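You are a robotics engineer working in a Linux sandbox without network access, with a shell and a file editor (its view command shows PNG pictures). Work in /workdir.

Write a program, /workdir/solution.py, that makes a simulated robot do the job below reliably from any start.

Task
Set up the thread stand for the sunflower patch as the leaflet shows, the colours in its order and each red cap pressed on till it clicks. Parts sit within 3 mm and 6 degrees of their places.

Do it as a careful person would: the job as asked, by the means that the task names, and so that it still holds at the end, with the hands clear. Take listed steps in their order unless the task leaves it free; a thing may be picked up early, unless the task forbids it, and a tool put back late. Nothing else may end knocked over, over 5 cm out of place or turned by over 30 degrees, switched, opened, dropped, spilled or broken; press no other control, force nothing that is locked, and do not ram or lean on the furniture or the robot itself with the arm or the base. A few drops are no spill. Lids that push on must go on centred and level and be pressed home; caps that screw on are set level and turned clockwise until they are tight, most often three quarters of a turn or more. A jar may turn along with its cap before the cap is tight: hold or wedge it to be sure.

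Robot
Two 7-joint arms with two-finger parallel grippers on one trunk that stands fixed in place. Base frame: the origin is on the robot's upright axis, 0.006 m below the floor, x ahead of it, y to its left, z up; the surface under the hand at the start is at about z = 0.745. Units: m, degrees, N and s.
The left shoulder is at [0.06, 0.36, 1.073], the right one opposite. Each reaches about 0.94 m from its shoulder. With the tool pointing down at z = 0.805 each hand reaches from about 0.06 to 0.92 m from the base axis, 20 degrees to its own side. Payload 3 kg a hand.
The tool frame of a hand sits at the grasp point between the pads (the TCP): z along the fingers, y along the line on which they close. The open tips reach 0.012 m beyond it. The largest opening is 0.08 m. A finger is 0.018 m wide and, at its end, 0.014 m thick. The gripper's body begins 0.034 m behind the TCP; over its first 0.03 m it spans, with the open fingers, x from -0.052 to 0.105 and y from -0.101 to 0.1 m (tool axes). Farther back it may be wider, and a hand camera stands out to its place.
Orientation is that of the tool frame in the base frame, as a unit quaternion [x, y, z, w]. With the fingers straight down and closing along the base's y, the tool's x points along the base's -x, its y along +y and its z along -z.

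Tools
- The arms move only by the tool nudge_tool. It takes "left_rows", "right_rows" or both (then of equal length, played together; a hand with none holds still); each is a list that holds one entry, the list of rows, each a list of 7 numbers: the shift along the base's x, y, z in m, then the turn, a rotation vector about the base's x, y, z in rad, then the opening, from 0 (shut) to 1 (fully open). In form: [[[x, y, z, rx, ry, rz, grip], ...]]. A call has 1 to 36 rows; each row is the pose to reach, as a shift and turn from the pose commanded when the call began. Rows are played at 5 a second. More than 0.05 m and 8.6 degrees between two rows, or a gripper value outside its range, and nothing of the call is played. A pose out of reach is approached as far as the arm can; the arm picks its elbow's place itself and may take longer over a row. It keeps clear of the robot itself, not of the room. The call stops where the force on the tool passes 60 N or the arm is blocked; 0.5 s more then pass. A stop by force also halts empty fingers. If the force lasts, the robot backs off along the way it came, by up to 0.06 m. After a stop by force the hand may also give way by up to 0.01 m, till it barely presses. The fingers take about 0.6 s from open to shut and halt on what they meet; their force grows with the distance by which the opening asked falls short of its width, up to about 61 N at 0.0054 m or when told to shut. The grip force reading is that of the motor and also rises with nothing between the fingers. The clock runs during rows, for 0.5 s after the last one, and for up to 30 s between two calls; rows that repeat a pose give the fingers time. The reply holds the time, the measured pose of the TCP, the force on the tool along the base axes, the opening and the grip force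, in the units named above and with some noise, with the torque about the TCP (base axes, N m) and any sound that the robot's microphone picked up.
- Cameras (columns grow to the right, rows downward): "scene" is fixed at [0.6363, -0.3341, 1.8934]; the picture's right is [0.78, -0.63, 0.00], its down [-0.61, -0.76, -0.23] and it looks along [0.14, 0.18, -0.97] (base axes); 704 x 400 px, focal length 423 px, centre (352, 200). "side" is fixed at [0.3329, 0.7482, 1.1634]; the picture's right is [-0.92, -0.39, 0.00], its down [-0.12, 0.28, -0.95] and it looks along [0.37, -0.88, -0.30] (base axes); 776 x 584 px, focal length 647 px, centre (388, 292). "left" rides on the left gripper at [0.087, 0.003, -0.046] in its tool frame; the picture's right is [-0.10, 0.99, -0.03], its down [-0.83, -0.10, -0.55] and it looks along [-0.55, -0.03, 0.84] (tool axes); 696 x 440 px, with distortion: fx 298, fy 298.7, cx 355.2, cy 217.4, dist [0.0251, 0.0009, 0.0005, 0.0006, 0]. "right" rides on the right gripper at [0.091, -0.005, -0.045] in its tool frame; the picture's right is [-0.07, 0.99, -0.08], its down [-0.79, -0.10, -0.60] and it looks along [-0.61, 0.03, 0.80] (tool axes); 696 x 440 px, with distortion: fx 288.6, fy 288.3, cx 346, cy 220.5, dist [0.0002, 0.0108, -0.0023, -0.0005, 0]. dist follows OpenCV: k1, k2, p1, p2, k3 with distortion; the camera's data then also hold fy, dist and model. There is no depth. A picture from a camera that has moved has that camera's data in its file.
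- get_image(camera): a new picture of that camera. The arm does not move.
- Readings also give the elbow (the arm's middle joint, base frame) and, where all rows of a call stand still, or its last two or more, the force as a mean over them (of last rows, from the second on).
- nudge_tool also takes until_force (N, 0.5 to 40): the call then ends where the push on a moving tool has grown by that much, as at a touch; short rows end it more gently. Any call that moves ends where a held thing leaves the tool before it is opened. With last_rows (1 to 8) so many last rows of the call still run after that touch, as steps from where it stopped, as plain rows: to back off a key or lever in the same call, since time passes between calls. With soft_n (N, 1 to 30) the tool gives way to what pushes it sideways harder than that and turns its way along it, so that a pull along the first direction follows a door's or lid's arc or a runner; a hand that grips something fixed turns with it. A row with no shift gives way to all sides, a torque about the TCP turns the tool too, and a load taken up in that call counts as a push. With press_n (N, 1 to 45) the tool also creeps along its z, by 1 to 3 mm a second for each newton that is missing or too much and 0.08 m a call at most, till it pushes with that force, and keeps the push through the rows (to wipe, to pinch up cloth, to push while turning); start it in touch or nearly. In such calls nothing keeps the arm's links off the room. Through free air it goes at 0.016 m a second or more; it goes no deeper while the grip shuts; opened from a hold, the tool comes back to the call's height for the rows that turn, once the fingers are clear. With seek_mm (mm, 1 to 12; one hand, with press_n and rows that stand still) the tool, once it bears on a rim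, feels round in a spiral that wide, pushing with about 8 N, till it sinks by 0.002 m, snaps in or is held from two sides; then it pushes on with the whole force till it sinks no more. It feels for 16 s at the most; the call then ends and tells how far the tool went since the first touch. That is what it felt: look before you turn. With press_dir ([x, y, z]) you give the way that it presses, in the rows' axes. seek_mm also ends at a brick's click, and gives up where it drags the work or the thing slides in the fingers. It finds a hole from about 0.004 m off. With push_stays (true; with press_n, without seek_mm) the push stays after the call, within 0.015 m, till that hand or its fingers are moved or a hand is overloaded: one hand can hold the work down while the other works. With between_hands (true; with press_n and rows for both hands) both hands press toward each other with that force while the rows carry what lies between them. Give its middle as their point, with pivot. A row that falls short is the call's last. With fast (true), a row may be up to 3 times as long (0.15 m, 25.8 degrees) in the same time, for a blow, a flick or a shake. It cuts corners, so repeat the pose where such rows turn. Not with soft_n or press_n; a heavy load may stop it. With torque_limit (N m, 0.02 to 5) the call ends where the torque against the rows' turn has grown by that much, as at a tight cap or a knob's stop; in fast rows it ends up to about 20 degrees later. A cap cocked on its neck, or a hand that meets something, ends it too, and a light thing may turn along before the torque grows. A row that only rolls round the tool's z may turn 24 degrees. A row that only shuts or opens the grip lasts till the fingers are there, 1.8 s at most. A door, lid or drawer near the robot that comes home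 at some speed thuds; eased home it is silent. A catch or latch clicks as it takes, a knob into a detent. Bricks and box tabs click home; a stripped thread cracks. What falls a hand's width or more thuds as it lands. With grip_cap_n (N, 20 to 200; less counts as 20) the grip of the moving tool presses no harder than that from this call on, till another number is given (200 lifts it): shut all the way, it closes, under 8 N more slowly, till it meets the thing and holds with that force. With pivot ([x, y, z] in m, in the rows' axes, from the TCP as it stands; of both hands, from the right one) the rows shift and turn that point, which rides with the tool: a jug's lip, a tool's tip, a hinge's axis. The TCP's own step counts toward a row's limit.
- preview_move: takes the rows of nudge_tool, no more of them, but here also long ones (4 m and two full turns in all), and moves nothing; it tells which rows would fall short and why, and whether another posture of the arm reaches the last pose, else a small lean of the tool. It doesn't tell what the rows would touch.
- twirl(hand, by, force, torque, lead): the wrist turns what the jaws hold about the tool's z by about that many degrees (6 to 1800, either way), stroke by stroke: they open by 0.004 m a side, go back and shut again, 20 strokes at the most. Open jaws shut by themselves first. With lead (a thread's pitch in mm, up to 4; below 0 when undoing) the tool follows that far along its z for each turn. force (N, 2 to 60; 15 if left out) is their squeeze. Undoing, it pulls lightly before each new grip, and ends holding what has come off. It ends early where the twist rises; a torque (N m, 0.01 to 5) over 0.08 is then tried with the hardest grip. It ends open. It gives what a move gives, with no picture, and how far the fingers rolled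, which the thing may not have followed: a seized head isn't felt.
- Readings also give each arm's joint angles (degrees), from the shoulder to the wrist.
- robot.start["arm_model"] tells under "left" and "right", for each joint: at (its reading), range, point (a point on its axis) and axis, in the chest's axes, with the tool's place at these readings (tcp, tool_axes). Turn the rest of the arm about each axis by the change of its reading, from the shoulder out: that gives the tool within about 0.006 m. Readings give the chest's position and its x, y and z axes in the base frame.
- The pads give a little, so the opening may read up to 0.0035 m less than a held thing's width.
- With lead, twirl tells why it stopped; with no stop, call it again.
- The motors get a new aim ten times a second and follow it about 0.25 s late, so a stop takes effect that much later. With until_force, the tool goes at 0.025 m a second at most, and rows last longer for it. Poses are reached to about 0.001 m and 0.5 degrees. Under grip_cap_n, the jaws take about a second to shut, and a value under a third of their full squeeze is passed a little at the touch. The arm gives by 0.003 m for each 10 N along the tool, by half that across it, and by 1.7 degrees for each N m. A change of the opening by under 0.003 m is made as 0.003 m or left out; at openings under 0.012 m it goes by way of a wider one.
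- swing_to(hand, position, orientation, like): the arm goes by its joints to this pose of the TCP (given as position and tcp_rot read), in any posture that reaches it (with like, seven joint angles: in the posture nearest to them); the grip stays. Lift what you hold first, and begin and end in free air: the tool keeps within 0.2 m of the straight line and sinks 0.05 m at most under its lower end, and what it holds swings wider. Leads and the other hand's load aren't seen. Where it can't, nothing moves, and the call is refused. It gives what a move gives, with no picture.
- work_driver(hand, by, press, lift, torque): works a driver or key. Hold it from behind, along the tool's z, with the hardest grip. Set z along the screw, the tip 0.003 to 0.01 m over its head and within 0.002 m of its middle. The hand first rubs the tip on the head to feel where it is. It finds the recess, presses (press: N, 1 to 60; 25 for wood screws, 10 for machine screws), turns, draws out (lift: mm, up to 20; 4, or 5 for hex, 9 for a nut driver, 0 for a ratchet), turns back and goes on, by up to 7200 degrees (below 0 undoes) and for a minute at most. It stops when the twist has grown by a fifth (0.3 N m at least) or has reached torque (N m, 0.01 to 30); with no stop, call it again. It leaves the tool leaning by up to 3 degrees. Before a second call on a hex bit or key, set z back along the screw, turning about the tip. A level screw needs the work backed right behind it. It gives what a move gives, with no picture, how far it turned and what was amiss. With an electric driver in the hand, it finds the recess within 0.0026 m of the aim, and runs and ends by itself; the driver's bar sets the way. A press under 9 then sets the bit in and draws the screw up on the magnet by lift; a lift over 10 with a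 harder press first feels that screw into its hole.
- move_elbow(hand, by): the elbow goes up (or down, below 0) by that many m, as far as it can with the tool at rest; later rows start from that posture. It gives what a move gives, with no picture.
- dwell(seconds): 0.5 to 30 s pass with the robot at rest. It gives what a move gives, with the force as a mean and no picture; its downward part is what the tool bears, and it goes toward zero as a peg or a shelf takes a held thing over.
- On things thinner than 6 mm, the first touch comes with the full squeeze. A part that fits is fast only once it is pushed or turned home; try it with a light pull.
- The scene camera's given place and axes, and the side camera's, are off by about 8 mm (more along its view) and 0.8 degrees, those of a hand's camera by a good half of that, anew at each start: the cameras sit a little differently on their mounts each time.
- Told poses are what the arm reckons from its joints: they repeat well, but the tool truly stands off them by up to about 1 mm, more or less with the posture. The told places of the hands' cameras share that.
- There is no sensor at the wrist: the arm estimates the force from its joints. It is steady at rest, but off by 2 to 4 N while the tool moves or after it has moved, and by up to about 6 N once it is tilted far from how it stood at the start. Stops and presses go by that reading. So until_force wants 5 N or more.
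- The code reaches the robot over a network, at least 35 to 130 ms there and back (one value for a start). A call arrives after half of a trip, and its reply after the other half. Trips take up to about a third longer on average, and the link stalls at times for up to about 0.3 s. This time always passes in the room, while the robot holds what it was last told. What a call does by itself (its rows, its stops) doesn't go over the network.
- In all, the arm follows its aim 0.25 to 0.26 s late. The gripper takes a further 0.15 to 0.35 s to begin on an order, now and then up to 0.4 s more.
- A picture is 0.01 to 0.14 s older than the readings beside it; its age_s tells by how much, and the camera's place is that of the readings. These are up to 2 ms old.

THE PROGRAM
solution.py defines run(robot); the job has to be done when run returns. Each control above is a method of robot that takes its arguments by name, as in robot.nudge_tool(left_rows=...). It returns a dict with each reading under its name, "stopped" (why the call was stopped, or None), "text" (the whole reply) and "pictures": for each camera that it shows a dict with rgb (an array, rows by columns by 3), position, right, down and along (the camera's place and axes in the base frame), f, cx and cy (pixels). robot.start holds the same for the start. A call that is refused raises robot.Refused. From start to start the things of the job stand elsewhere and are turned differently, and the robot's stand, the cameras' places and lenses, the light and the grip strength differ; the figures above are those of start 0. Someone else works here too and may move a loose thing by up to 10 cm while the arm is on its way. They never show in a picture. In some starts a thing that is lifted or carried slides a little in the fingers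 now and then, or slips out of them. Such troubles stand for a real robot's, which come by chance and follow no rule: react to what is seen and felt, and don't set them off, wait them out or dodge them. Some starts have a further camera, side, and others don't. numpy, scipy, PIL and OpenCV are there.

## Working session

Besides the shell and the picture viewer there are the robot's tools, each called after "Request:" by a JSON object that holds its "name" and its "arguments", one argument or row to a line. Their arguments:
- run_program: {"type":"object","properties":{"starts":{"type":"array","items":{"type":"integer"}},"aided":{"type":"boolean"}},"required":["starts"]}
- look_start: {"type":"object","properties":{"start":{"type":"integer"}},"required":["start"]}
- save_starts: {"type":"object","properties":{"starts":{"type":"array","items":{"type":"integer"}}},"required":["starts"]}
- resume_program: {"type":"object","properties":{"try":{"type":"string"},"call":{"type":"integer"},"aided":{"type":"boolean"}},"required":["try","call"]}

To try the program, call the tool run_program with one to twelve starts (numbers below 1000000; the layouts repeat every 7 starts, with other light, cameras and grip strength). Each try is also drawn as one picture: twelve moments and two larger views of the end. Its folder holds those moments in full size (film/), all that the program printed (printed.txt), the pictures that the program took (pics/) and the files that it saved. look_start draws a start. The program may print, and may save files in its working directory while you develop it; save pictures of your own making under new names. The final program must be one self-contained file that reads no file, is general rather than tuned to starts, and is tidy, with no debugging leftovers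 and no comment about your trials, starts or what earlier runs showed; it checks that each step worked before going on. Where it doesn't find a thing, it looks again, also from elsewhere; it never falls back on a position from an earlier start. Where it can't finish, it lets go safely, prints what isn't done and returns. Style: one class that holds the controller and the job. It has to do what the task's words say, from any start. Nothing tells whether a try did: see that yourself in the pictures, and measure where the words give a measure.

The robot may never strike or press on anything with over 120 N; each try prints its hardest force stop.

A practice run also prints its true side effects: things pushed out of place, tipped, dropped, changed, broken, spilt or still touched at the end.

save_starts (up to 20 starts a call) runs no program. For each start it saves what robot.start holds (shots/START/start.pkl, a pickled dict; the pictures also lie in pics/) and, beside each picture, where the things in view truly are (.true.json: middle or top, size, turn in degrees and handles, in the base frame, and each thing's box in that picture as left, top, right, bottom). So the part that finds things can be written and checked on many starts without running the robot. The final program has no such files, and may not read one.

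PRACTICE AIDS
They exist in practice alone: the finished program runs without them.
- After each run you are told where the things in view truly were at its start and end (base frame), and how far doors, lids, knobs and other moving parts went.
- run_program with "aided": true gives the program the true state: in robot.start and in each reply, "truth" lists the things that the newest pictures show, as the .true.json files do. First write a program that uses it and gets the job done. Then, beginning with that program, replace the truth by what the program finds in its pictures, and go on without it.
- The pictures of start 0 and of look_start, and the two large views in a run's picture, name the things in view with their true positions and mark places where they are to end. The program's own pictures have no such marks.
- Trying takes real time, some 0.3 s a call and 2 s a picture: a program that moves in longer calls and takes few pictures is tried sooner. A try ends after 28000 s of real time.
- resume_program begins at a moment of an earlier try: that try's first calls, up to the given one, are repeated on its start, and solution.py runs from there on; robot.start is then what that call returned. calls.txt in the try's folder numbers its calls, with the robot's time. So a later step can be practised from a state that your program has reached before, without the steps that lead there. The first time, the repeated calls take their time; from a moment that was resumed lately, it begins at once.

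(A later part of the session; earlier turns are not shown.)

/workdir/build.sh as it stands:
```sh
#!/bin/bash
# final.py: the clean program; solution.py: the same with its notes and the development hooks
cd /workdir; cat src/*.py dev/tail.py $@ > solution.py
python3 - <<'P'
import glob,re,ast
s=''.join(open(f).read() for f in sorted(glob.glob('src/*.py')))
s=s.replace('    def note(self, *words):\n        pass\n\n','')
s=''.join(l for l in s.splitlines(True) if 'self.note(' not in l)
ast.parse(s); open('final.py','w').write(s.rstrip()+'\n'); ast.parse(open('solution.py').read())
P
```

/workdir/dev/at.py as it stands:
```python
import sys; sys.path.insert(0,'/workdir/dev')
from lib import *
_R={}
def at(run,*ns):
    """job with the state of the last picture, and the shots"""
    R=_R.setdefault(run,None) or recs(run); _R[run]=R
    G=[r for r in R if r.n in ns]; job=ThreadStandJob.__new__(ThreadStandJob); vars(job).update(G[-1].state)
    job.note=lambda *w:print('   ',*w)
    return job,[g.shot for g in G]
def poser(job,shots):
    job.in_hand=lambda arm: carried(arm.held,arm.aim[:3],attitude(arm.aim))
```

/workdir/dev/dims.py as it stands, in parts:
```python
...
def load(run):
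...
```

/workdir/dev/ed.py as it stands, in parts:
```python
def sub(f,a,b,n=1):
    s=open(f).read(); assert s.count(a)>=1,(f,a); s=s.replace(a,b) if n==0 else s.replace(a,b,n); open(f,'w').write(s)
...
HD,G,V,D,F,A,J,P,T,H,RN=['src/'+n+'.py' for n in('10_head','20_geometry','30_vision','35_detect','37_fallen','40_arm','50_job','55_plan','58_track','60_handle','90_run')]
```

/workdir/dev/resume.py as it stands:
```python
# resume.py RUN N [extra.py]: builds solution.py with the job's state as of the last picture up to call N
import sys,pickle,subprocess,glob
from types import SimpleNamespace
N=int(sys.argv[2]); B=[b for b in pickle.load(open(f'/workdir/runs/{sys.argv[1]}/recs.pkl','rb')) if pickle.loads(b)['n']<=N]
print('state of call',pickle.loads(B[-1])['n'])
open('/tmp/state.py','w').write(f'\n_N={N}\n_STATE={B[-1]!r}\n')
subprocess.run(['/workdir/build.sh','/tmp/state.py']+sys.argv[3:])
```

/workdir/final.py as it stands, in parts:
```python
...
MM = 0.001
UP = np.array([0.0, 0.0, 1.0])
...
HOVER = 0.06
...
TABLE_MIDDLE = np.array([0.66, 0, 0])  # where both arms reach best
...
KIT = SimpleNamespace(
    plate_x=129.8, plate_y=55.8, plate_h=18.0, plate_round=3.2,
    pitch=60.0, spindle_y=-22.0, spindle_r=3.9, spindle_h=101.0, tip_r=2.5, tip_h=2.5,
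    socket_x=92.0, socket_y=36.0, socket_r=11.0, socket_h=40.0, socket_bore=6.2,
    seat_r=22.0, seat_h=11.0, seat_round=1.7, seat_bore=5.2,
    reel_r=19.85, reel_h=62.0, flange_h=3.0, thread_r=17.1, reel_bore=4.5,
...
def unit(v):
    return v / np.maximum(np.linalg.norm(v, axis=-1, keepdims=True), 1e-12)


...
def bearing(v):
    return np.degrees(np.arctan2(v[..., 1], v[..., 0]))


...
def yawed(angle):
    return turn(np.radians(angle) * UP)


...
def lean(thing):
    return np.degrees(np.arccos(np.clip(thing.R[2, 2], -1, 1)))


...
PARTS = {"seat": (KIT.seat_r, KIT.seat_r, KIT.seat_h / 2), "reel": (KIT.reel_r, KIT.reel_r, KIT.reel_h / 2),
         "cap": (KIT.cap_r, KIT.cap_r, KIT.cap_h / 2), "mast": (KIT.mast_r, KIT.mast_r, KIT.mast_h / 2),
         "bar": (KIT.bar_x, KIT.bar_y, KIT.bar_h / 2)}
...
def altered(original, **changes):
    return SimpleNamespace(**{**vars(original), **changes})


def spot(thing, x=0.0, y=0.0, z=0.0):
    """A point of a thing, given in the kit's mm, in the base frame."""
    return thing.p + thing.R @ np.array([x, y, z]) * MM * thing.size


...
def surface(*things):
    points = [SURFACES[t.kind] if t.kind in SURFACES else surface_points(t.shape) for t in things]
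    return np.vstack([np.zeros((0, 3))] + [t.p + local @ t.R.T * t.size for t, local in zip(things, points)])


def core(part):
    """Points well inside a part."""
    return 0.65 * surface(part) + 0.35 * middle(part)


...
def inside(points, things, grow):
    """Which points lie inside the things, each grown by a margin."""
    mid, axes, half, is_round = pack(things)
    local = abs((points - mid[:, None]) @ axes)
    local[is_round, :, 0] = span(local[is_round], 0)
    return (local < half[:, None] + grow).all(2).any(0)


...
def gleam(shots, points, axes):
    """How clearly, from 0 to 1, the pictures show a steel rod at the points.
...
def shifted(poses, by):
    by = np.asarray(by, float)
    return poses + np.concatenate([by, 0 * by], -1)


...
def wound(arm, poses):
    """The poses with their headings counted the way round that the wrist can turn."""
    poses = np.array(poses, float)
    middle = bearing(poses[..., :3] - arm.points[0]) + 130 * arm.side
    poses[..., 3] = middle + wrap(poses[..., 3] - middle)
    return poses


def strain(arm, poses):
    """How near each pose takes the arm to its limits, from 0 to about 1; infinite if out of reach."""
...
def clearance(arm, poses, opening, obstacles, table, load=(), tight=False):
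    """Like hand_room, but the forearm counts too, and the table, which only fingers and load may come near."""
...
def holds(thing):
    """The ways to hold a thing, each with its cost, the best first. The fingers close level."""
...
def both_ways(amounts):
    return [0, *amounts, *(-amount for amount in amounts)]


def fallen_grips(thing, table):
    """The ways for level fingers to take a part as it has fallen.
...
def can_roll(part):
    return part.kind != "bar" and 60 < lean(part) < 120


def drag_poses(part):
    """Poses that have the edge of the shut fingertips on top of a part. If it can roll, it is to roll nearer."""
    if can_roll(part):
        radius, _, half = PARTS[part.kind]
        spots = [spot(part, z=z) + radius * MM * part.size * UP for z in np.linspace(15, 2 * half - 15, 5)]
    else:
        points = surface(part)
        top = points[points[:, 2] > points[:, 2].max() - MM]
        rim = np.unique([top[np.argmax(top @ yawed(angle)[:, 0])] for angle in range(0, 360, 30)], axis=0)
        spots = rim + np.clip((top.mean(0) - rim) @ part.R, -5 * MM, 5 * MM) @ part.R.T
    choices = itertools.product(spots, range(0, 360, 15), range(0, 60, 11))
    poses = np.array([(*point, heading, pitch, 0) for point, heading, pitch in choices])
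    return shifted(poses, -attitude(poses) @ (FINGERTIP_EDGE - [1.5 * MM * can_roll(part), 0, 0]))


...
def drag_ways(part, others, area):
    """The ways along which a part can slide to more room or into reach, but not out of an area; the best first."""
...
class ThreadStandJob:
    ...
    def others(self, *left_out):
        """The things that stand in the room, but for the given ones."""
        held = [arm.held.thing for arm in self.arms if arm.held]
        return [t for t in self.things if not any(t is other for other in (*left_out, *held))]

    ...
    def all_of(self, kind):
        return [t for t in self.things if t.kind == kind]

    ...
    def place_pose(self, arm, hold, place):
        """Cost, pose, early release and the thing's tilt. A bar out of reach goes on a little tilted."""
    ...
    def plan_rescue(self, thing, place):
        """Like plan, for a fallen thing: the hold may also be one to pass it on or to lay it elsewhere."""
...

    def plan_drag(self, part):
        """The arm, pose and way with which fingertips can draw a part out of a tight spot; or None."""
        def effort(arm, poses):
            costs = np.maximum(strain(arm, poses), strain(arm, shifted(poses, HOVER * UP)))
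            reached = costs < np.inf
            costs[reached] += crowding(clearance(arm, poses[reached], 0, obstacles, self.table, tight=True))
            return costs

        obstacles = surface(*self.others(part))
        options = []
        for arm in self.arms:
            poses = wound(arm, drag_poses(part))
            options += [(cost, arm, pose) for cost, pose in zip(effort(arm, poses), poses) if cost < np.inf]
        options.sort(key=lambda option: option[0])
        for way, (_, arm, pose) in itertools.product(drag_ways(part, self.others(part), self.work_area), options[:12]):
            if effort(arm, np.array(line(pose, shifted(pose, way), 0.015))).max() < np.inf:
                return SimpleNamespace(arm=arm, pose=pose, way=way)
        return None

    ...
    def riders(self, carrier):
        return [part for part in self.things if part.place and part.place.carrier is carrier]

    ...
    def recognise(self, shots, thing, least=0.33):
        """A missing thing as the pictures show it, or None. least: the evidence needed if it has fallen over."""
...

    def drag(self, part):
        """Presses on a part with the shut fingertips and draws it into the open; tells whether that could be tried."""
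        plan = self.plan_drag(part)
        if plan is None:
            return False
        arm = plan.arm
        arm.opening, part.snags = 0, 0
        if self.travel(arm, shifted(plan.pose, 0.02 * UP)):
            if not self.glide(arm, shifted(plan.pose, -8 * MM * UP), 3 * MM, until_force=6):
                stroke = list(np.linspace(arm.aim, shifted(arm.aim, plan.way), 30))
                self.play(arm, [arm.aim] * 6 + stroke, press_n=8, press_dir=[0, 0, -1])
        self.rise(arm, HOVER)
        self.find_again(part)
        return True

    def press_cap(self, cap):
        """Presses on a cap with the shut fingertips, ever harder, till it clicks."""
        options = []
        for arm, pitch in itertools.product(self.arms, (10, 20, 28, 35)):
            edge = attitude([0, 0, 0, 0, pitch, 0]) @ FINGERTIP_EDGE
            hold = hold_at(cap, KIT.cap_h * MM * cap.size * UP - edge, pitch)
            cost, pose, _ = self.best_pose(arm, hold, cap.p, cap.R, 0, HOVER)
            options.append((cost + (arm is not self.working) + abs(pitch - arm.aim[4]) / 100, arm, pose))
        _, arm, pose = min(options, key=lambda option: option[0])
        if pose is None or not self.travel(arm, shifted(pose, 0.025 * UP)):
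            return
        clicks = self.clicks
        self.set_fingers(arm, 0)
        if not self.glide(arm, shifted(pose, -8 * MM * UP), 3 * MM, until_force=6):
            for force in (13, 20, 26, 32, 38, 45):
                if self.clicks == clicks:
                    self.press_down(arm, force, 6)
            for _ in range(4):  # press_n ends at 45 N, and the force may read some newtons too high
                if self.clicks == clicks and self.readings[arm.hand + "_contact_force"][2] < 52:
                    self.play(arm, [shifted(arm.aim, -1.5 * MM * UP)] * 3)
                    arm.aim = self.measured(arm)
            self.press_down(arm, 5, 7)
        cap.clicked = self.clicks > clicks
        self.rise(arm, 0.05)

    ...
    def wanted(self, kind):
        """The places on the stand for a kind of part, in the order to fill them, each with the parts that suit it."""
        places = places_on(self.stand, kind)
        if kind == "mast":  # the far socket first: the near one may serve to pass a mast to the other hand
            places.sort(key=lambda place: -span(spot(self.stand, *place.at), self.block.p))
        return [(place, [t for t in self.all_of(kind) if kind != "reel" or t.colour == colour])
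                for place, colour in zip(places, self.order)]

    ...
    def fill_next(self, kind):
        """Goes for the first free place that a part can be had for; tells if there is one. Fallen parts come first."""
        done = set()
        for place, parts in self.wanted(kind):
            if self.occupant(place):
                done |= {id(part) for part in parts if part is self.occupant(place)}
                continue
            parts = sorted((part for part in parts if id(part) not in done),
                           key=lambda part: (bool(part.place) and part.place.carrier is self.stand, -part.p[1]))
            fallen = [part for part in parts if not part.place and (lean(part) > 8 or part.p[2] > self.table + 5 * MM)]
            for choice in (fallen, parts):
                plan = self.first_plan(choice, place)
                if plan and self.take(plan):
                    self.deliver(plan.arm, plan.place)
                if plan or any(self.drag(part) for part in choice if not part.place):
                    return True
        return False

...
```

```bash
cd /workdir && cat src/37_fallen.py; cat dev/ed.py dev/ev.sh dev/show.sh
```

```text
# ---------------------------------------------------------------- finding fallen parts

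def accounted_for(shot, others):
    """A mask of where a picture shows known things, but for the plate and the block, on which parts may lie."""
    mask = np.zeros(shot.rgb.shape[:2], np.float32)
    for thing in others + shot.fingers:
        for solid in (s for s in thing.shape[thing.kind in ("stand", "block"):] if s.half[2] > 0):
            grown = altered(solid, half=solid.half + (6 if thing.kind == "leaflet" else 2) * MM)
            points = thing.p + surface_points([grown]) @ thing.R.T * thing.size
            points = points[unit(points - shot.eye) @ shot.axes[:, 2] > 0.4]
            if len(points):
                cv2.fillConvexPoly(mask, cv2.convexHull(project(shot, points).astype(np.int32)), 1)
    return mask


def blob_middles(shots, part, table):
    """Points where rays through new patches of a round part's tone and size meet, the best attested first."""
    tones = {"seat": [DARK], "reel": [DARK, WOOD], "cap": [RED]}[part.kind]
    bundles, points = [], np.zeros((0, 3))
    for shot in shots:
        pixels = []
        for contour in (contour for tone in tones for contour in blobs(shot, tone, shot.known)):
            centre, sides, _ = cv2.minAreaRect(contour)
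            depth = (at_height(shot, np.array(centre), table) - shot.eye) @ shot.axes[:, 2]
            length = max(sides) * depth / shot.focal[0]
            if 1 < length / (PARTS[part.kind][0] * MM) < 4.5 and min(sides) > max(sides) / 4:
                pixels.append(centre)
        bundles.append((shot.eye, unit(rays(shot, np.reshape(pixels, (-1, 2))))))
    for (eye_a, a), (eye_b, b) in itertools.combinations(bundles, 2):
        normal = np.cross(a[:, None], b)
        along = np.cross(b, normal) @ (eye_b - eye_a) / np.maximum((normal ** 2).sum(2), 1e-9)
        meeting = eye_a + along[..., None] * a[:, None]
        close = (abs(unit(normal) @ (eye_b - eye_a)) < 0.01) & (abs(meeting[..., 2] - table - 0.06) < 0.075)
        points = np.vstack([points, meeting[close]])
    while len(points):
        near = np.linalg.norm(points[:, None] - points, axis=2) < 0.012
        group = near[near.sum(1).argmax()]
        yield points[group].mean(0)
        points = points[~group]


def round_guesses(shots, part, others, table):
    """A round part in all attitudes, wherever something of its tone lies that is not accounted for."""
    axes = [yawed(angle) @ turn([0, np.radians(tilt), 0]) @ UP
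            for tilt, turns in ((0, 1), (22, 360), (45, 360), (68, 360), (90, 180)) for angle in range(0, turns, 20)]
    for point, axis in itertools.product(itertools.islice(blob_middles(shots, part, table), 8), axes):
        guess = posed(part, point, pointing(axis))
        guess.p += max(table - surface(guess)[:, 2].min(), 0) * UP
        yield slide(shots, guess, others, 0.012)


def straight_edges(shot):
    """The ends, in pixels, of a picture's longest straight edges but for those of known things."""
    found = cv2.createLineSegmentDetector().detect(shot.rgb.mean(2).astype(np.uint8))[0]
    if found is None:
        return []
    ends = found.reshape(-1, 2, 2).astype(float)
    lengths = np.linalg.norm(ends[:, 0] - ends[:, 1], axis=1)
    known = sample(shot.known, np.linspace(ends[:, 0], ends[:, 1], 7)).mean(0) > 0.7
    return [ends[i] for i in np.argsort(-lengths) if lengths[i] > 25 and not known[i]][:40]


def rod_lines(shots, others, table):
    """Middles and directions of the straight edges on or above the table that are not accounted for."""
    edges = [straight_edges(shot) for shot in shots]
    pieces = [at_height(shot, ends, table + 6 * MM) for shot, found in zip(shots, edges) for ends in found]
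    for (a, edges_a), (b, edges_b) in itertools.combinations(zip(shots, edges), 2):
        rays_a, rays_b = ([unit(rays(shot, ends)) for ends in found] for shot, found in ((a, edges_a), (b, edges_b)))
        for ray_a, ray_b in itertools.product(rays_a, rays_b):
            normal = unit(np.cross(*ray_b))
            piece = a.eye + ray_a * ((b.eye - a.eye) @ normal / (ray_a @ normal + 1e-9))[:, None]
            apart = np.linalg.norm(unit(piece.mean(0) - b.eye) - unit(ray_b.mean(0)))
            overlap = apart < np.linalg.norm(ray_b[0] - ray_b[1]) / 2
            if overlap and abs(piece[:, 2] - table - 0.085).max() < 0.09 and piece[:, 2].max() > table + 0.012:
                pieces.append(piece)
    lines = []
    for a, b in sorted(pieces, key=lambda piece: -np.linalg.norm(piece[0] - piece[1])):
        new = all(np.linalg.norm(np.cross([a - p, b - p], axis), axis=1).max() > 6 * MM for p, axis in lines)
        if new and 0.03 < np.linalg.norm(a - b) < 0.23 and not inside((a + b) / 2, others, 2 * MM)[0]:
            lines.append(((a + b) / 2, unit(b - a)))
    return lines


def bar_edge_guesses(shots, bar, others, table):
    """The bar along each straight edge, on its face or on its side."""
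    for (point, axis), angle in itertools.product(rod_lines(shots, others, table)[:80], (0, 90)):
        R = pointing(axis) @ yawed(angle) @ turn([0, -np.pi / 2, 0])
        guess = slide(shots, posed(bar, point, R), others, 0.01, pointing(axis).T[:2])
        yield slide(shots, guess, others, 0.08, [axis])


def cross_sections(shot, points, axes, offsets):
    """A picture's brightness across rods (rods by points), so many mm beside their axes, and where it counts."""
    across = unit(np.cross(axes[:, None], shot.eye - points))
    pixels = project(shot, points[:, :, None] + across[:, :, None] * np.array(offsets)[:, None] * MM)
    centre = pixels.mean(2)
    return np.log(sample(shot.rgb, pixels).mean(3) + 10), in_frame(shot, centre) * (1 - sample(shot.known, centre))


def gleam(shots, points, axes):
    """How clearly, from 0 to 1, the pictures show a steel rod at the points.

    Both its rims are darker than the gleam along its axis or, where it is dull, than what lies beside it.
    """
    total = 0
    for shot in shots:
        shade, counts = cross_sections(shot, points, axes, (1.5, 5, 6.5, 11, -1.5, -5, -6.5, -11))
        centre, rim, edge, beside = np.moveaxis(shade.reshape(counts.shape + (2, 4)), 3, 0)
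        ridge = np.maximum(centre.mean(2) + (0.5 * beside - 1.5 * np.minimum(rim, edge)).min(2), 0)
        total += counts * ridge / (ridge + 0.15) / len(shots)
    return total


def narrowing(shots, mast):
    """How much better a mast's top matches its shaft in the pictures if it is taken to be as thin as the pin."""
    points = np.array([[spot(mast, z=KIT.mast_h - below - i) for i in range(7)] for below in (2, 20)])
    axes, offsets = np.tile(mast.R[:, 2], (2, 1)), np.arange(-7, 8)
    total = 0
    for shot in shots:
        misfits = []
        for centre, scale in itertools.product(np.arange(-2, 2.1, 0.5), (1, KIT.pin_r / KIT.mast_r)):
            (top, _), counts = cross_sections(shot, points, axes, centre + offsets * scale)
            (_, shaft), _ = cross_sections(shot, points, axes, centre + offsets)
            misfits.append(1 - unit(top.mean(0) - top.mean()) @ unit(shaft.mean(0) - shaft.mean()))
        same, thin = np.reshape(misfits, (-1, 2)).min(0)
        total += counts.mean() * (same - thin) / (same + thin + 0.05)
    return total


def find_mast(shots, mast, others, table, hints):
    """The mast whose gleam shows best and stops at both its ends, with its 'evidence'."""
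    def merit(ends):
        axes, middles = unit(ends[:, 1] - ends[:, 0]), ends.mean(1)
        return gleam(shots, middles[:, None] + steps[:, None] * length * axes[:, None], axes) @ weights

    length = KIT.mast_h * MM * mast.size
    steps = np.concatenate([np.arange(-21.5, 22) / 40, both_ways((0.6, 0.66, 0.72))[1:]])
    weights = np.select([abs(steps) < 0.5, abs(steps) < 0.55], [1 / 40, -1 / 40], -0.1)
    lines = rod_lines(shots, others, table)[:120] + [(middle(hint), hint.R[:, 2]) for hint in hints]
    shifts = np.array(list(itertools.product((-4, 0, 4), (-4, 0, 4), range(-60, 61, 20)))) * MM
    guessed = []
    for point, axis in lines:
        ends = (point + shifts @ pointing(axis).T)[:, None] + np.outer([-length / 2, length / 2], axis)
        guessed.append(ends[merit(ends).argmax()])
    guessed = np.array(guessed)[np.argsort(-merit(np.array(guessed)))[:8]]
    scatter = np.random.default_rng(0)
    for ends, spread in itertools.product(guessed, np.geomspace(8, 0.7, 14) * MM):
        tried = ends + scatter.normal(0, spread, (120, 2, 3)) * (scatter.random((120, 2, 3)) < 0.4)
        tried[0] = ends
        tried[..., 2] = np.maximum(tried[..., 2], table + KIT.mast_r * MM * mast.size)
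        ends[:] = tried[merit(tried).argmax()]
    best = guessed[merit(guessed).argmax()]
    mast = posed(mast, best.mean(0), pointing(unit(best[1] - best[0])))
    mast.evidence = merit(guessed).max() - CHANCE_GLEAM
    return max(mast, flipped(mast), key=lambda way_round: narrowing(shots, way_round))


def standing_masts(shots, mast, others, table):
    """Masts that stand free on the table. These mirror it and don't gleam: it is their two sides that show."""
    ticks = np.arange(-0.2, 0.2, 2.5 * MM)
    centre = np.mean([at_height(shot, shot.centre, table) for shot in shots], 0)
    feet = centre + list(itertools.product(ticks, ticks, [0]))
    points = feet[:, None] + np.outer(np.linspace(10, KIT.mast_h - 25, 9) * MM, UP)
    votes = 0
    for shot in (altered(shot, known=accounted_for(shot, others)) for shot in shots):
        shade, counts = cross_sections(shot, points, UP[None], (-7.5, 7.5, -4, 4))
        step = abs(shade[..., :2] - shade[..., 2:]).min(2)
        votes += (counts * step / (step + 0.05)).mean(1)
    for _ in range(4):
        guess = altered(mast, p=feet[votes.argmax()], R=np.eye(3))
        votes[span(feet, guess.p) < 0.015] = 0
        seen = fit(shots, slide(shots, guess, others, 3 * MM), others, (2, 2, 0, 0, 0, 0, 0), (3, 2))
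        if seen.evidence > 0.2:
            yield seen


def leaning(shots, mast, others):
    """A mast that stands in a hole, with the lean that suits the pictures best."""
    tilts = turn(np.radians([(x, y, 0) for x, y in itertools.product(range(-5, 6), repeat=2)]))
    best = max((slide(shots, altered(mast, R=R), others, 0) for R in tilts), key=lambda guess: guess.score)
    return fit(shots, best, others, (0.5, 0.5, 0, 0.5, 0.5, 0, 0), (3, 2))


def hole_shows(shots, cap, others):
    """Whether the middle of a cap's upper face is dark, so that it truly is the underside; None if unseen."""
    points = np.array([spot(cap, x, y, KIT.cap_h) for x, y in ((0, 0), (9, 0), (0, 9), (-9, 0), (0, -9))])
    shades = [sample(shot.rgb, project(shot, points))[:, 0] for shot in shots
              if unit(shot.eye - points[0]) @ cap.R[:, 2] > 0.3 and in_sight(shot, points, others).all()]
    return bool(np.mean([shade[0] / np.median(shade[1:]) for shade in shades]) < 0.8) if shades else None


def right_way_up(shots, part, others):
    """A part whose outline is the same upside down, with its axis as it truly points, or else upward."""
    part = flipped(part) if lean(part) > 90 else part
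    if part.kind == "cap" and (hole_shows(shots, part, others) or hole_shows(shots, flipped(part), others) is False):
        return flipped(part)
    return part


def levelled(part):
    """A part turned about its middle to the nearest attitude in which it can lie on a level top."""
    R = part.R if part.kind == "bar" else pointing(part.R[:, 2])
    upward = max(np.vstack([R.T, -R.T]), key=lambda axis: axis[2])
    return posed(part, middle(part), turn(unit(np.cross(upward, UP)) * np.arccos(min(upward[2], 1))) @ R)


def settled(part, table):
    """A part set level, and onto the table, if it was measured as nearly so."""
    part = part if part.kind == "bar" else altered(part, R=pointing(part.R[:, 2]))
    if abs(surface(levelled(part)) - surface(part)).max() < 2.5 * MM:
        part = levelled(part)
    height = surface(part)[:, 2].min() - table
    return altered(part, p=part.p - height * UP) if abs(height) < 3 * MM else part


def find_fallen(shots, part, others, table, hints):
    """The places and attitudes in which several pictures show a part, with the best 'evidence' first."""
    shots = [altered(shot, known=accounted_for(shot, others)) for shot in shots]
    if part.kind == "mast":
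        return [settled(find_mast(shots, part, others, table, hints), table)]
    guesser = bar_edge_guesses if part.kind == "bar" else round_guesses
    guessed = sorted(guesser(shots, part, others, table), key=lambda guess: -guess.score)
    found = []
    for seen in [*hints, *guessed[:12]]:
        long_axis = seen.R[:, 0 if part.kind == "bar" else 2]
        for reaches in ((5, 4, 3), (3, 2, 2)):
            seen = slide(shots, seen, others, 0.012, [long_axis])
            seen = fit(shots, seen, others, (5, 5, 5, 8, 8, 8, 0), reaches, middle(seen))
        level = fit(shots, levelled(seen), others, (5, 5, 5, 0, 0, 8, 0), (3, 2, 2), middle(seen))
        seen = level if level.evidence > seen.evidence - 0.06 else seen
        if surface(seen)[:, 2].min() > table - 3 * MM and inside(core(seen), others, 0).mean() < 0.1:
            found.append(settled(right_way_up(shots, seen, others), table))
    return sorted(found, key=lambda seen: -seen.evidence)


def sub(f,a,b,n=1):
    s=open(f).read(); assert s.count(a)>=1,(f,a); s=s.replace(a,b) if n==0 else s.replace(a,b,n); open(f,'w').write(s)
def between(f,a,b,new):
    s=open(f).read(); i=s.index(a); j=s.index(b,i+1) if b else len(s); open(f,'w').write(s[:i]+new+s[j:])
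HD,G,V,D,F,A,J,P,T,H,RN=['src/'+n+'.py' for n in('10_head','20_geometry','30_vision','35_detect','37_fallen','40_arm','50_job','55_plan','58_track','60_handle','90_run')]
#!/bin/bash
for d in "$@"; do echo "== $d"; awk '/^  #/{n=$1} /LOST|found again|\] drag|meeting|laid down/{print n, $0} /passed its limit/{print n,"FORCE STOP"}' $d/log.txt | sed 's/  */ /g; s/\[[0-9]*\] //; s/\(\.[0-9][0-9][0-9]\)[0-9]*/\1/g; s/meeting \([0-9.]*\).*/meeting \1/; s/LOST \([a-z]*\).*/LOST \1/; s/found again \([a-z]*\) \[[^]]*\]/found \1/' | tr '\n' '|' | cut -c1-${W:-1800}; echo; done
#!/bin/bash
# show.sh RUN lo hi [width]
awk -v lo=$2 -v hi=$3 '/^  #/{n=substr($1,2)+0} n>=lo && n<=hi' runs/$1/log.txt | sed 's/  */ /g; s/t=[0-9.]* //; s/nudge //' | cut -c1-${4:-200}
```

```bash
cd /workdir && cat > /tmp/t69.py <<'E'
import sys; sys.path.insert(0,'/workdir/dev')
from at import *
job,shots=at('032_start69',340)
m=[t for t in job.all_of('mast') if not t.place][0]
print('mast',m.p,spot(m,z=156),lean(m),'table',job.table,'stand',job.stand.p,bearing(job.stand.R[:,0]))
obst=surface(*job.others(m))
grips=list(fallen_grips(m,job.table))
print(len(grips))
for arm in job.arms:
    poses=wound(arm,[g.pose for g in grips])
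    c=np.maximum(strain(arm,poses),strain(arm,shifted(poses,HOVER*UP)))
    print(arm.hand,np.isfinite(c).sum())
    for g,p,k in zip(grips,poses,c):
        if k<np.inf:
            r=clearance(arm,p[None],g.opening,obst,job.table,tight=True)[0]
            if r>0.0041: print(p.round(3),round(k,2),round(r*1000,1))
    poses=wound(arm,drag_poses(m))
    c=np.maximum(strain(arm,poses),strain(arm,shifted(poses,HOVER*UP)))
    ok=np.isfinite(c); r=clearance(arm,poses[ok],0,obst,job.table,tight=True)
    print('drag',ok.sum(),(r>0.0045).sum(),r.max())
    for p,k in list(zip(poses[ok][r>0.0045],r[r>0.0045]))[:10]: print('  ',p.round(3),k.round(4))
print(drag_ways(m,job.others(m),job.work_area))
print(inside(core(m),job.others(m),0).mean())
E
OMP_NUM_THREADS=1 python3 /tmp/t69.py
```

```text
mast [0.7825 0.037  0.772 ] [ 0.8418 -0.0979  0.7571] 95.77403462403538 table 0.7488206245065591 stand [ 0.7559 -0.0356  0.7488] -105.4608852965759
168
left 12
drag 143 0 0.004
right 0
drag 201 8 0.020941310097338305
   [ 0.844 -0.085  0.778 -0.    11.     0.   ] 0.0209
   [ 0.841 -0.085  0.779  0.    22.     0.   ] 0.0101
   [ 0.844 -0.083  0.778 15.    11.     0.   ] 0.0175
   [ 0.842 -0.079  0.778 45.    11.     0.   ] 0.0063
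   [   0.836   -0.083    0.78  -270.      33.       0.   ] 0.0063
   [   0.836   -0.086    0.78  -270.      44.       0.   ] 0.0051
   [  0.841  -0.088   0.779 -30.     22.      0.   ] 0.0097
   [  0.841  -0.086   0.779 -15.     22.      0.   ] 0.0107
[]
0.10514018691588785
```

```bash
cd /workdir && cat dev/masttest.py dev/lib.py; cp src/37_fallen.py /tmp/37_before.py; ./build.sh; (time OMP_NUM_THREADS=1 python3 dev/masttest.py) 2>&1 | tail -50
```

```text
import sys; sys.path.insert(0,'dev')
import lib
from lib import *
S=pickle.load(open('dev/masts.pkl','rb'))
V=sys.argv[1]
def gleam(shots, points, axes):
    total = 0
    for shot in shots:
        shade, counts = cross_sections(shot, points, axes, (-11,-6.5, -5, -1.5, 1.5, 5, 6.5,11))
        mid=shade[...,3:5].mean(2); rl,rr=shade[...,1:3].min(2),shade[...,5:7].min(2); ol,orr=shade[...,0],shade[...,7]
        if V=='B': ridge=np.minimum(mid+.7*ol-1.7*rl,mid+.7*orr-1.7*rr)*.8
        if V=='C': ridge=np.minimum(mid+.5*ol-1.5*rl,mid+.5*orr-1.5*rr)
        if V=='D': ridge=np.minimum(mid+ol-2*rl,mid+orr-2*rr)*.6
        if V=='E': ridge=np.minimum(mid+.7*ol-1.7*rl,mid+.7*orr-1.7*rr)*.9-.1*abs(ol-orr)
        if V=='F': ridge=np.minimum(mid+.5*ol-1.5*rl,mid+.5*orr-1.5*rr)-.3*abs(ol-orr)
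        ridge=np.maximum(ridge,0)
        total += counts * ridge / (ridge + 0.15) / len(shots)
    return total
if V!='A': lib.gleam=gleam
out=[]
for k,c in S.items():
    for s in c.shots: s.rgb=s.rgb.astype(np.float32); s.known=s.known.astype(np.float32)
    f=settled(find_mast(c.shots,c.mast,c.others,c.table,[]),c.table)
    d=(middle(f)-middle(c.truth))@c.truth.R/MM
    out.append((k,sum(c.vis),f.evidence+CHANCE_GLEAM,np.hypot(*d[:2]),d[2],f.R[:,2]@c.truth.R[:,2]))
pickle.dump(out,open(f'/tmp/mt_{V}.pkl','wb'))
import glob,pickle,sys,json,time
sys.path.insert(0,'/workdir/dev')
from mont import mont
for _f in sorted(glob.glob('/workdir/src/*.py')): pass
exec(compile(''.join(open(f).read() for f in sorted(glob.glob('/workdir/src/*.py'))),'/workdir/final.py','exec'))
np.set_printoptions(suppress=True,linewidth=200,precision=4)
def draw(shot,things,scale=2,others=None,crop=None,fingers=False):
    im=cv2.resize(np.clip(shot.rgb[:,:,::-1],0,255).astype(np.uint8),None,fx=scale,fy=scale,interpolation=cv2.INTER_CUBIC)
    for t in things:
        e=visible_outline(shot,t,[o for o in (things if others is None else others) if o is not t])
        for u in e.pixels: cv2.circle(im,tuple(np.round(((u+.5)*scale-.5)*16).astype(int)),12,(255,0,255) if t.kind!='cap' else (0,255,0),-1,cv2.LINE_AA,4)
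    if fingers:
        for f in shot.fingers:
            f=altered(f,shape=[altered(s,tone=0) for s in f.shape])
            for u in project(shot,outline(f,shot.eye)[0]): cv2.circle(im,tuple(np.round((u+.5)*scale-.5).astype(int)),1,(0,255,255),-1)
    if crop is not None:
        c,w=crop; u=((project(shot,np.array(c))+.5)*scale).astype(int); w=int(w*scale)
        im=cv2.getRectSubPix(im,(2*w,2*w),(float(u[0]),float(u[1])))
    return im
def recs(run):
    if not run.startswith('/'): run=sorted(glob.glob('/workdir/runs/'+run))[-1]
    R=[pickle.loads(b) for b in pickle.load(open(run+'/recs.pkl','rb'))]
    F=sorted([f for f in glob.glob(run+'/pics/*.png') if not f.split('/')[-1].startswith('000_') and ('left' in f or 'right' in f)],key=lambda f:int(f.split('/')[-1].split('_')[0]))
    if len(F)!=len(R): print('pics',len(F),'recs',len(R)); F=F[len(F)-len(R):]
    out=[]
    for r,f in zip(R,F):
        r['shot'].rgb=cv2.GaussianBlur(cv2.imread(f)[:,:,::-1].astype(np.float32),(0,0),0.8); r['file']=f
        out.append(SimpleNamespace(**r,**r['state']))
        for t in out[-1].things: t.faint=getattr(t,'faint',False); t.snags=getattr(t,'snags',0)
    return out
def truth(n):
    out={}
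    for f in glob.glob(f'/workdir/shots/{n}/pics/*.true.json'):
        for o in json.load(open(f))['things']: out[o['name'],tuple(o['centre'])]=o
    return list(out.values())
Traceback (most recent call last):
  File "/workdir/dev/masttest.py", line 5, in <module>
    V=sys.argv[1]
      ~~~~~~~~^^^
IndexError: list index out of range

real	0m0.684s
user	0m0.366s
sys	0m0.313s
```

```bash
cd /workdir && (time OMP_NUM_THREADS=1 python3 dev/masttest.py A) 2>&1 | tail -3; cp /tmp/mt_A.pkl /tmp/mt_before.pkl
python3 - <<'E'
import sys; sys.path.insert(0,'dev')
from ed import *
sub(F,'''    """The mast whose gleam shows best and stops at both its ends, with its 'evidence'."""
    def merit(ends):
        axes, middles = unit(ends[:, 1] - ends[:, 0]), ends.mean(1)
        return gleam(shots, middles[:, None] + steps[:, None] * length * axes[:, None], axes) @ weights
''','''    """The mast whose gleam shows best and stops at both its ends, with its 'evidence'. It can't cut the plate."""
    def merit(ends):
        axes, middles = unit(ends[:, 1] - ends[:, 0]), ends.mean(1)
        points = middles[:, None] + steps[:, None] * length * axes[:, None]
        cuts = inside(points[:, abs(steps) < 0.45].reshape(-1, 3), plates, 4.5 * MM).reshape(len(ends), -1)
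        return gleam(shots, points, axes) @ weights - 0.3 * cuts.mean(1)

    plates = [altered(thing, shape=thing.shape[:1]) for thing in others if thing.kind == "stand"]''')
E
./build.sh; grep -n -A14 "^def find_mast" final.py; (time OMP_NUM_THREADS=1 python3 dev/masttest.py A) 2>&1 | tail -3
python3 - <<'E'
import pickle
a=pickle.load(open('/tmp/mt_before.pkl','rb')); b=pickle.load(open('/tmp/mt_A.pkl','rb'))
for x,y in zip(a,b):
    print(x[0],'%.1f'%x[1],' | %.2f %.1f %.1f %.3f'%x[2:],' | %.2f %.1f %.1f %.3f'%y[2:])
E
```

```text
real	2m13.757s
user	2m13.266s
sys	0m0.524s
866:def find_mast(shots, mast, others, table, hints):
867-    """The mast whose gleam shows best and stops at both its ends, with its 'evidence'. It can't cut the plate."""
868-    def merit(ends):
869-        axes, middles = unit(ends[:, 1] - ends[:, 0]), ends.mean(1)
870-        points = middles[:, None] + steps[:, None] * length * axes[:, None]
871-        cuts = inside(points[:, abs(steps) < 0.45].reshape(-1, 3), plates, 4.5 * MM).reshape(len(ends), -1)
872-        return gleam(shots, points, axes) @ weights - 0.3 * cuts.mean(1)
873-
874-    plates = [altered(thing, shape=thing.shape[:1]) for thing in others if thing.kind == "stand"]
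875-    length = KIT.mast_h * MM * mast.size
876-    steps = np.concatenate([np.arange(-21.5, 22) / 40, both_ways((0.6, 0.66, 0.72))[1:]])
877-    weights = np.select([abs(steps) < 0.5, abs(steps) < 0.55], [1 / 40, -1 / 40], -0.1)
878-    lines = rod_lines(shots, others, table)[:120] + [(middle(hint), hint.R[:, 2]) for hint in hints]
879-    shifts = np.array(list(itertools.product((-4, 0, 4), (-4, 0, 4), range(-60, 61, 20)))) * MM
880-    guessed = []
real	2m15.994s
user	2m15.368s
sys	0m0.606s
013_start0:143:mast 3.0  | 0.56 2.0 -0.8 0.999  | 0.56 2.0 -0.8 0.999
013_start1:142:mast 3.0  | 0.65 0.4 -0.8 0.999  | 0.65 0.4 -0.7 1.000
013_start2:157:mast 3.0  | 0.73 0.8 -1.1 1.000  | 0.73 0.8 -1.1 1.000
013_start4:141:mast 3.0  | 0.71 0.2 -0.5 1.000  | 0.71 0.2 -0.5 1.000
013_start5:133:mast 3.0  | 0.68 0.2 -0.2 1.000  | 0.68 0.2 -0.2 1.000
025_start39:267 2.6  | 0.58 0.5 0.8 0.999  | 0.58 0.5 0.8 0.999
025_start39:261 2.1  | 0.49 3.0 -4.5 1.000  | 0.49 5.0 -1.5 1.000
025_start40:384 3.0  | 0.73 0.4 -0.8 1.000  | 0.73 0.4 -0.8 1.000
025_start40:378 3.0  | 0.77 0.6 -0.1 1.000  | 0.77 0.6 -0.1 1.000
025_start40:400 3.0  | 0.62 0.1 6.8 1.000  | 0.62 0.1 6.8 1.000
025_start40:409 3.0  | 0.63 0.2 -0.7 1.000  | 0.63 0.2 -0.7 1.000
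025_start43:289 3.0  | 0.64 4.5 3.3 0.997  | 0.64 4.5 3.3 0.997
025_start43:282 0.8  | 0.25 170.0 -383.8 0.489  | 0.25 170.0 -383.8 0.489
025_start43:275 3.0  | 0.65 7.1 3.6 0.996  | 0.65 7.1 3.6 0.996
025_start44:252 3.0  | 0.57 0.4 3.6 1.000  | 0.57 0.4 3.6 1.000
025_start44:263 3.0  | 0.72 0.5 0.3 1.000  | 0.72 0.5 0.3 1.000
028_start27:285 3.0  | 0.68 0.5 -0.2 1.000  | 0.68 0.5 -0.2 1.000
028_start27:296 3.0  | 0.74 0.3 -0.3 1.000  | 0.74 0.3 -0.3 1.000
028_start32:268 3.0  | 0.63 1.2 1.0 1.000  | 0.63 1.2 1.0 1.000
028_start32:279 3.0  | 0.68 2.7 0.3 0.999  | 0.68 2.7 0.3 0.999
028_start32:296 2.9  | 0.54 0.1 0.0 1.000  | 0.54 0.1 0.0 1.000
028_start32:306 3.0  | 0.71 0.0 1.2 1.000  | 0.71 0.0 1.2 1.000
028_start33:495 0.0  | 0.31 540.5 -769.4 0.203  | 0.31 540.5 -769.4 0.203
028_start33:489 0.0  | 0.33 249.0 -889.7 0.260  | 0.33 249.0 -889.7 0.260
028_start33:483 0.4  | 0.30 516.6 -250.8 -0.977  | 0.30 516.6 -250.8 -0.977
028_start33:476 0.1  | 0.20 306.8 -810.1 -0.291  | 0.20 303.3 -810.8 -0.291
028_start33:468 1.9  | 0.48 11.8 60.8 0.927  | 0.40 11.0 69.6 -0.962
028_start33:460 2.1  | 0.36 2.7 61.7 0.991  | 0.36 2.7 61.7 0.991
028_start33:454 1.8  | 0.51 26.2 19.1 0.917  | 0.51 26.2 19.1 0.917
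028_start33:448 1.7  | 0.41 0.7 -0.6 -1.000  | 0.41 0.7 -0.6 -1.000
028_start33:442 2.4  | 0.46 11.8 -0.1 -0.981  | 0.46 1.2 23.4 1.000
028_start33:520 3.0  | 0.69 0.4 0.4 1.000  | 0.69 0.4 0.4 1.000
028_start35:351 0.0  | 0.35 652.0 -207.4 -0.697  | 0.35 652.0 -207.4 -0.697
028_start35:345 0.0  | 0.41 492.0 -551.7 0.614  | 0.41 492.0 -551.7 0.614
028_start35:338 1.0  | 0.12 284.4 532.3 0.937  | 0.12 284.4 532.3 0.937
028_start35:332 1.1  | 0.19 426.1 461.9 0.763  | 0.19 426.1 461.9 0.763
028_start35:324 0.1  | 0.28 367.5 92.9 -0.733  | 0.28 367.5 92.9 -0.733
028_start35:310 1.5  | 0.28 453.5 323.4 -0.000  | 0.28 453.5 323.4 -0.000
028_start35:303 1.1  | 0.17 0.7 -69.2 0.996  | 0.17 0.7 -69.2 0.996
028_start35:296 3.0  | 0.53 2.8 -13.0 0.999  | 0.53 2.8 -13.0 0.999
028_start35:289 3.0  | 0.65 1.4 -18.2 1.000  | 0.65 1.4 -18.2 1.000
028_start35:281 2.8  | 0.51 0.5 -18.7 -1.000  | 0.51 0.5 -18.7 -1.000
028_start36:271 3.0  | 0.67 1.8 4.2 0.999  | 0.67 1.8 4.2 0.999
028_start37:475 0.0  | 0.40 572.4 479.7 0.476  | 0.40 572.4 479.7 0.476
028_start37:469 0.8  | 0.35 976.6 425.0 0.260  | 0.35 976.6 425.0 0.260
028_start37:463 0.0  | 0.27 316.0 427.2 0.056  | 0.27 316.0 427.2 0.056
028_start37:457 0.5  | 0.23 576.7 288.7 -0.585  | 0.23 576.7 288.7 -0.585
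028_start37:450 2.8  | 0.37 2.6 1.2 -0.999  | 0.37 2.6 1.2 -0.999
028_start37:443 0.5  | 0.18 168.2 -306.6 -0.316  | 0.18 168.2 -306.6 -0.316
028_start37:435 1.5  | 0.28 168.9 248.8 0.145  | 0.28 168.9 248.8 0.145
028_start37:429 0.5  | 0.23 240.2 -124.6 -0.523  | 0.23 240.2 -124.6 -0.523
028_start37:423 1.7  | 0.17 2.4 5.3 1.000  | 0.19 261.2 81.8 -0.098
```

```bash
cd /workdir && grep -n "look \|candidate\|found again" runs/032_start69/log.txt | tail -42 | cut -c1-120 | tr '\n' '|'; cat > /tmp/t69.py <<'E'
import sys; sys.path.insert(0,'/workdir/dev')
from at import *
for calls in eval(sys.argv[1]):
    job,shots=at('032_start69',*calls)
    m=[t for t in job.all_of('mast') if not t.place][0]
    seen=job.recognise(shots,m,0.1)
    m.p,m.R=seen.p,seen.R
    print('mast',m.p,spot(m,z=156),lean(m),'table',job.table, seen.evidence)
    print(inside(core(m),job.others(m),0).mean())
    print(job.plan_rescue(m,job.wanted('mast')[0][0]) is not None)
    print(np.array(drag_ways(m,job.others(m),job.work_area))[:4])
    d=job.plan_drag(m); print(d and (d.arm.hand,d.pose,d.way))
E
OMP_NUM_THREADS=1 python3 /tmp/t69.py "[(318,320,323)]"
```

```text
391:  #241 look left|401:  #245 look right|412:  #253 look right|414:  #255 look right|417:  #258 look left|420:  #261 look right|422:  #263 look right|424:  #265 look right|427:  #268 look left|430:  #271 look left|432:  #273 look left|435:  #276 look right|437:  #278 look right|440:  #281 look left|442:  #283 look left|444:  #285 look left|446:  #287 look left|449:  #290 look right|451:  #292 look right|453:  #294 look right|456:  #297 look right|458:  #299 look right|460:  #301 look right|463:  #304 look left|465:  #306 look left|468:  #309 look left|470:  #311 look left|472:  #313 look left|474:  #315 look left|475:[97] candidate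 [0.7786 0.0402 0.7705] 93.1396 0.2755|476:[101] candidate [0.7814 0.0334 0.7705] 91.9751 0.2604|477:[105] candidate [ 0.8361 -0.1009  0.7662] 85.8506 0.1755|480:  #318 look right|482:  #320 look right|485:  #323 look left|486:[135] candidate [0.7791 0.0371 0.772 ] 95.7740 0.2685|487:[135] found again mast [ 0.8265 -0.0449  0.7488] [0.7791 0.0371 0.772 ] 95.7740|491:  #326 look right|499:  #331 look right|503:  #333 look left|505:  #335 look right|512:  #340 look right|    candidate [0.7806 0.0346 0.7693] 90.00000000000426 0.2367132267635316
mast [0.7806 0.0346 0.7693] [ 0.8394 -0.1014  0.7693] 90.00000000000426 table 0.7488206245065591 0.2367132267635316
0.0
False
[[ 0.0317 -0.0734  0.    ]
 [ 0.0278 -0.0643  0.    ]
 [ 0.0357 -0.0826  0.    ]
 [ 0.0238 -0.0551  0.    ]]
('right', array([  0.8388,  -0.0896,   0.7898, -15.    ,  22.    ,   0.    ]), array([ 0.0317, -0.0734,  0.    ]))
```

```bash
cd /workdir && python3 - <<'E'
import sys; sys.path.insert(0,'dev')
from ed import *
sub(A,'''    if can_roll(part):
        radius, _, half = PARTS[part.kind]''','''    if part.kind == "stand":
        spots = [spot(part, x, 7 - KIT.plate_y, KIT.plate_h) for x in both_ways([8])]
    elif can_roll(part):
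        radius, _, half = PARTS[part.kind]''')
sub(P,'''    def plan_drag(self, part):
        """The arm, pose and way with which fingertips can draw a part out of a tight spot; or None."""''','''    def plan_drag(self, part, ways):
        """The arm and pose with which fingertips can draw a part along one of the ways, and that way; or None."""''')
sub(P,'''itertools.product(drag_ways(part, self.others(part), self.work_area), options[:12])''','''itertools.product(ways, options[:12])''')
sub(H,'''    def drag(self, part):
        """Presses on a part with the shut fingertips and draws it into the open; tells whether that could be tried."""
        plan = self.plan_drag(part)''','''    def drag(self, part, ways):
        """Presses on a part with the shut fingertips and draws it along a way; tells whether that could be tried."""
        plan = self.plan_drag(part, ways)''')
sub(H,'''    def press_cap(self, cap):''','''    def draw_into_open(self, part):
        return self.drag(part, drag_ways(part, self.others(part), self.work_area))

    def draw_into_reach(self, place, part):
        """Draws the stand a little nearer if it stands too far off to put a part in a place; tells whether it did."""
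        reached = (self.place_pose(arm, hold, place).cost < np.inf for hold, _ in holds(part) for arm in self.arms)
        if self.stand.p[0] < TABLE_MIDDLE[0] + 0.1 or any(reached):
            return False
        around = self.others(self.stand, *self.riders(self.stand))
        ways = [length * yawed(180 + aside)[:, 0] for length in (0.04, 0.02) for aside in both_ways((25, 50))]
        return self.drag(self.stand, [way for way in ways if not inside(surface(self.stand) + way, around, MM).any()])

    def press_cap(self, cap):''')
sub(RN,'''            for choice in (fallen, parts):''','''            if self.draw_into_reach(place, parts[0]):
                return True
            for choice in (fallen, parts):''')
sub(RN,'''any(self.drag(part) for''','''any(self.draw_into_open(part) for''')
E
./build.sh; awk 'length>120' final.py; grep -n "look \|plan bar" runs/032_start71/log.txt | grep -B4 -m1 "plan bar" | cut -c1-150; sed -n '/def fill_next/,/return False$/p' final.py
```

```text
504:  #312 look right
506:  #314 look left
513:  #319 look left
516:  #321 look left
520:[71] plan bar 0 left 2.3715 [ 0.5895  0.2044  0.7445 95.2727 15.      0.    ] 
    def fill_next(self, kind):
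        """Goes for the first free place that a part can be had for; tells if there is one. Fallen parts come first."""
        done = set()
        for place, parts in self.wanted(kind):
            if self.occupant(place):
                done |= {id(part) for part in parts if part is self.occupant(place)}
                continue
            parts = sorted((part for part in parts if id(part) not in done),
                           key=lambda part: (bool(part.place) and part.place.carrier is self.stand, -part.p[1]))
            fallen = [part for part in parts if not part.place and (lean(part) > 8 or part.p[2] > self.table + 5 * MM)]
            if self.draw_into_reach(place, parts[0]):
                return True
            for choice in (fallen, parts):
                plan = self.first_plan(choice, place)
                if plan and self.take(plan):
                    self.deliver(plan.arm, plan.place)
                if plan or any(self.draw_into_open(part) for part in choice if not part.place):
                    return True
        return False
```

```bash
cd /workdir && python3 - <<'E'
import sys; sys.path.insert(0,'dev')
from ed import *
sub(H,'''        around = self.others(self.stand, *self.riders(self.stand))
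''','''        points, around = surface(self.stand), self.others(self.stand, *self.riders(self.stand))
''')
sub(H,'''not inside(surface(self.stand) + way, around, MM).any()''','''not inside(points + way, around, 3 * MM).any()''')
E
python3 dev/resume.py 032_start71 321; awk 'length>120' final.py
```

```text
state of call 321
```

Request:
{"name": "resume_program", "arguments": {
  "try": "032_start71",
  "call": 321
}}

```text
start 71: the program ran to its end; ended at 1243 s after 147 calls; force stops 0; side effects: none; picture: runs/033_start71/film.png
truly, at the start (base frame, m): thread stand base middle [0.768, 0.183, 0.78], turned -90.0 degrees; reel seat middle [0.584, 0.03, 0.736], turned -120.0 degrees; brown embroidery reel middle [0.716, 0.482, 0.761], turned -110.0 degrees; reel seat middle [0.626, -0.179, 0.736], turned -88.0 degrees; yellow embroidery reel middle [0.829, 0.418, 0.761], turned -65.0 degrees; reel seat middle [0.625, -0.058, 0.736], turned -65.0 degrees; green embroidery reel middle [0.594, 0.378, 0.761], turned -111.0 degrees; reel seat middle [0.72, -0.228, 0.736], turned -108.0 degrees; blue embroidery reel middle [0.717, 0.367, 0.761], turned -78.0 degrees; guide mast middle [0.856, -0.101, 0.814], turned 22.0 degrees; guide mast middle [0.876, -0.156, 0.814], turned 102.0 degrees; thread guide bar middle [0.59, 0.205, 0.737], turned -85.0 degrees; reel cap middle [0.737, -0.048, 0.737], turned -125.0 degrees; reel cap middle [0.742, 0.005, 0.737], turned -75.0 degrees; reel cap middle [0.796, -0.058, 0.737], turned -36.0 degrees; reel cap middle [0.785, -0.192, 0.737], turned -71.0 degrees
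truly, at the end (base frame, m): thread stand base middle [0.857, 0.183, 0.78], turned -93.0 degrees; reel seat middle [0.841, 0.271, 0.754], turned -126.0 degrees; brown embroidery reel middle [0.841, 0.271, 0.789], turned -159.0 degrees; reel seat middle [0.834, 0.155, 0.754], turned -76.0 degrees; yellow embroidery reel middle [0.837, 0.214, 0.789], turned -39.0 degrees; reel seat middle [0.837, 0.214, 0.754], turned -56.0 degrees; green embroidery reel middle [0.834, 0.156, 0.789], turned -87.0 degrees; reel seat middle [0.83, 0.097, 0.754], turned -58.0 degrees; blue embroidery reel middle [0.831, 0.098, 0.789], turned -59.0 degrees; guide mast middle [0.896, 0.27, 0.824], turned 66.0 degrees; guide mast middle [0.887, 0.092, 0.824], turned 139.0 degrees; thread guide bar middle [0.59, 0.205, 0.737], turned -85.0 degrees; reel cap middle [0.837, 0.213, 0.826], turned -122.0 degrees; reel cap middle [0.84, 0.271, 0.826], turned -126.0 degrees; reel cap middle [0.834, 0.155, 0.826], turned -42.0 degrees; reel cap middle [0.831, 0.097, 0.826], turned -25.0 degrees
Traceback (most recent call last):
  File "solution.py", line 2356, in run
    job.do_step(kind)
    ~~~~~~~~~~~^^^^^^
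  File "solution.py", line 2262, in do_step
    raise RuntimeError(f"a {kind} could not be brought into its place")
RuntimeError: a bar could not be brought into its place
```

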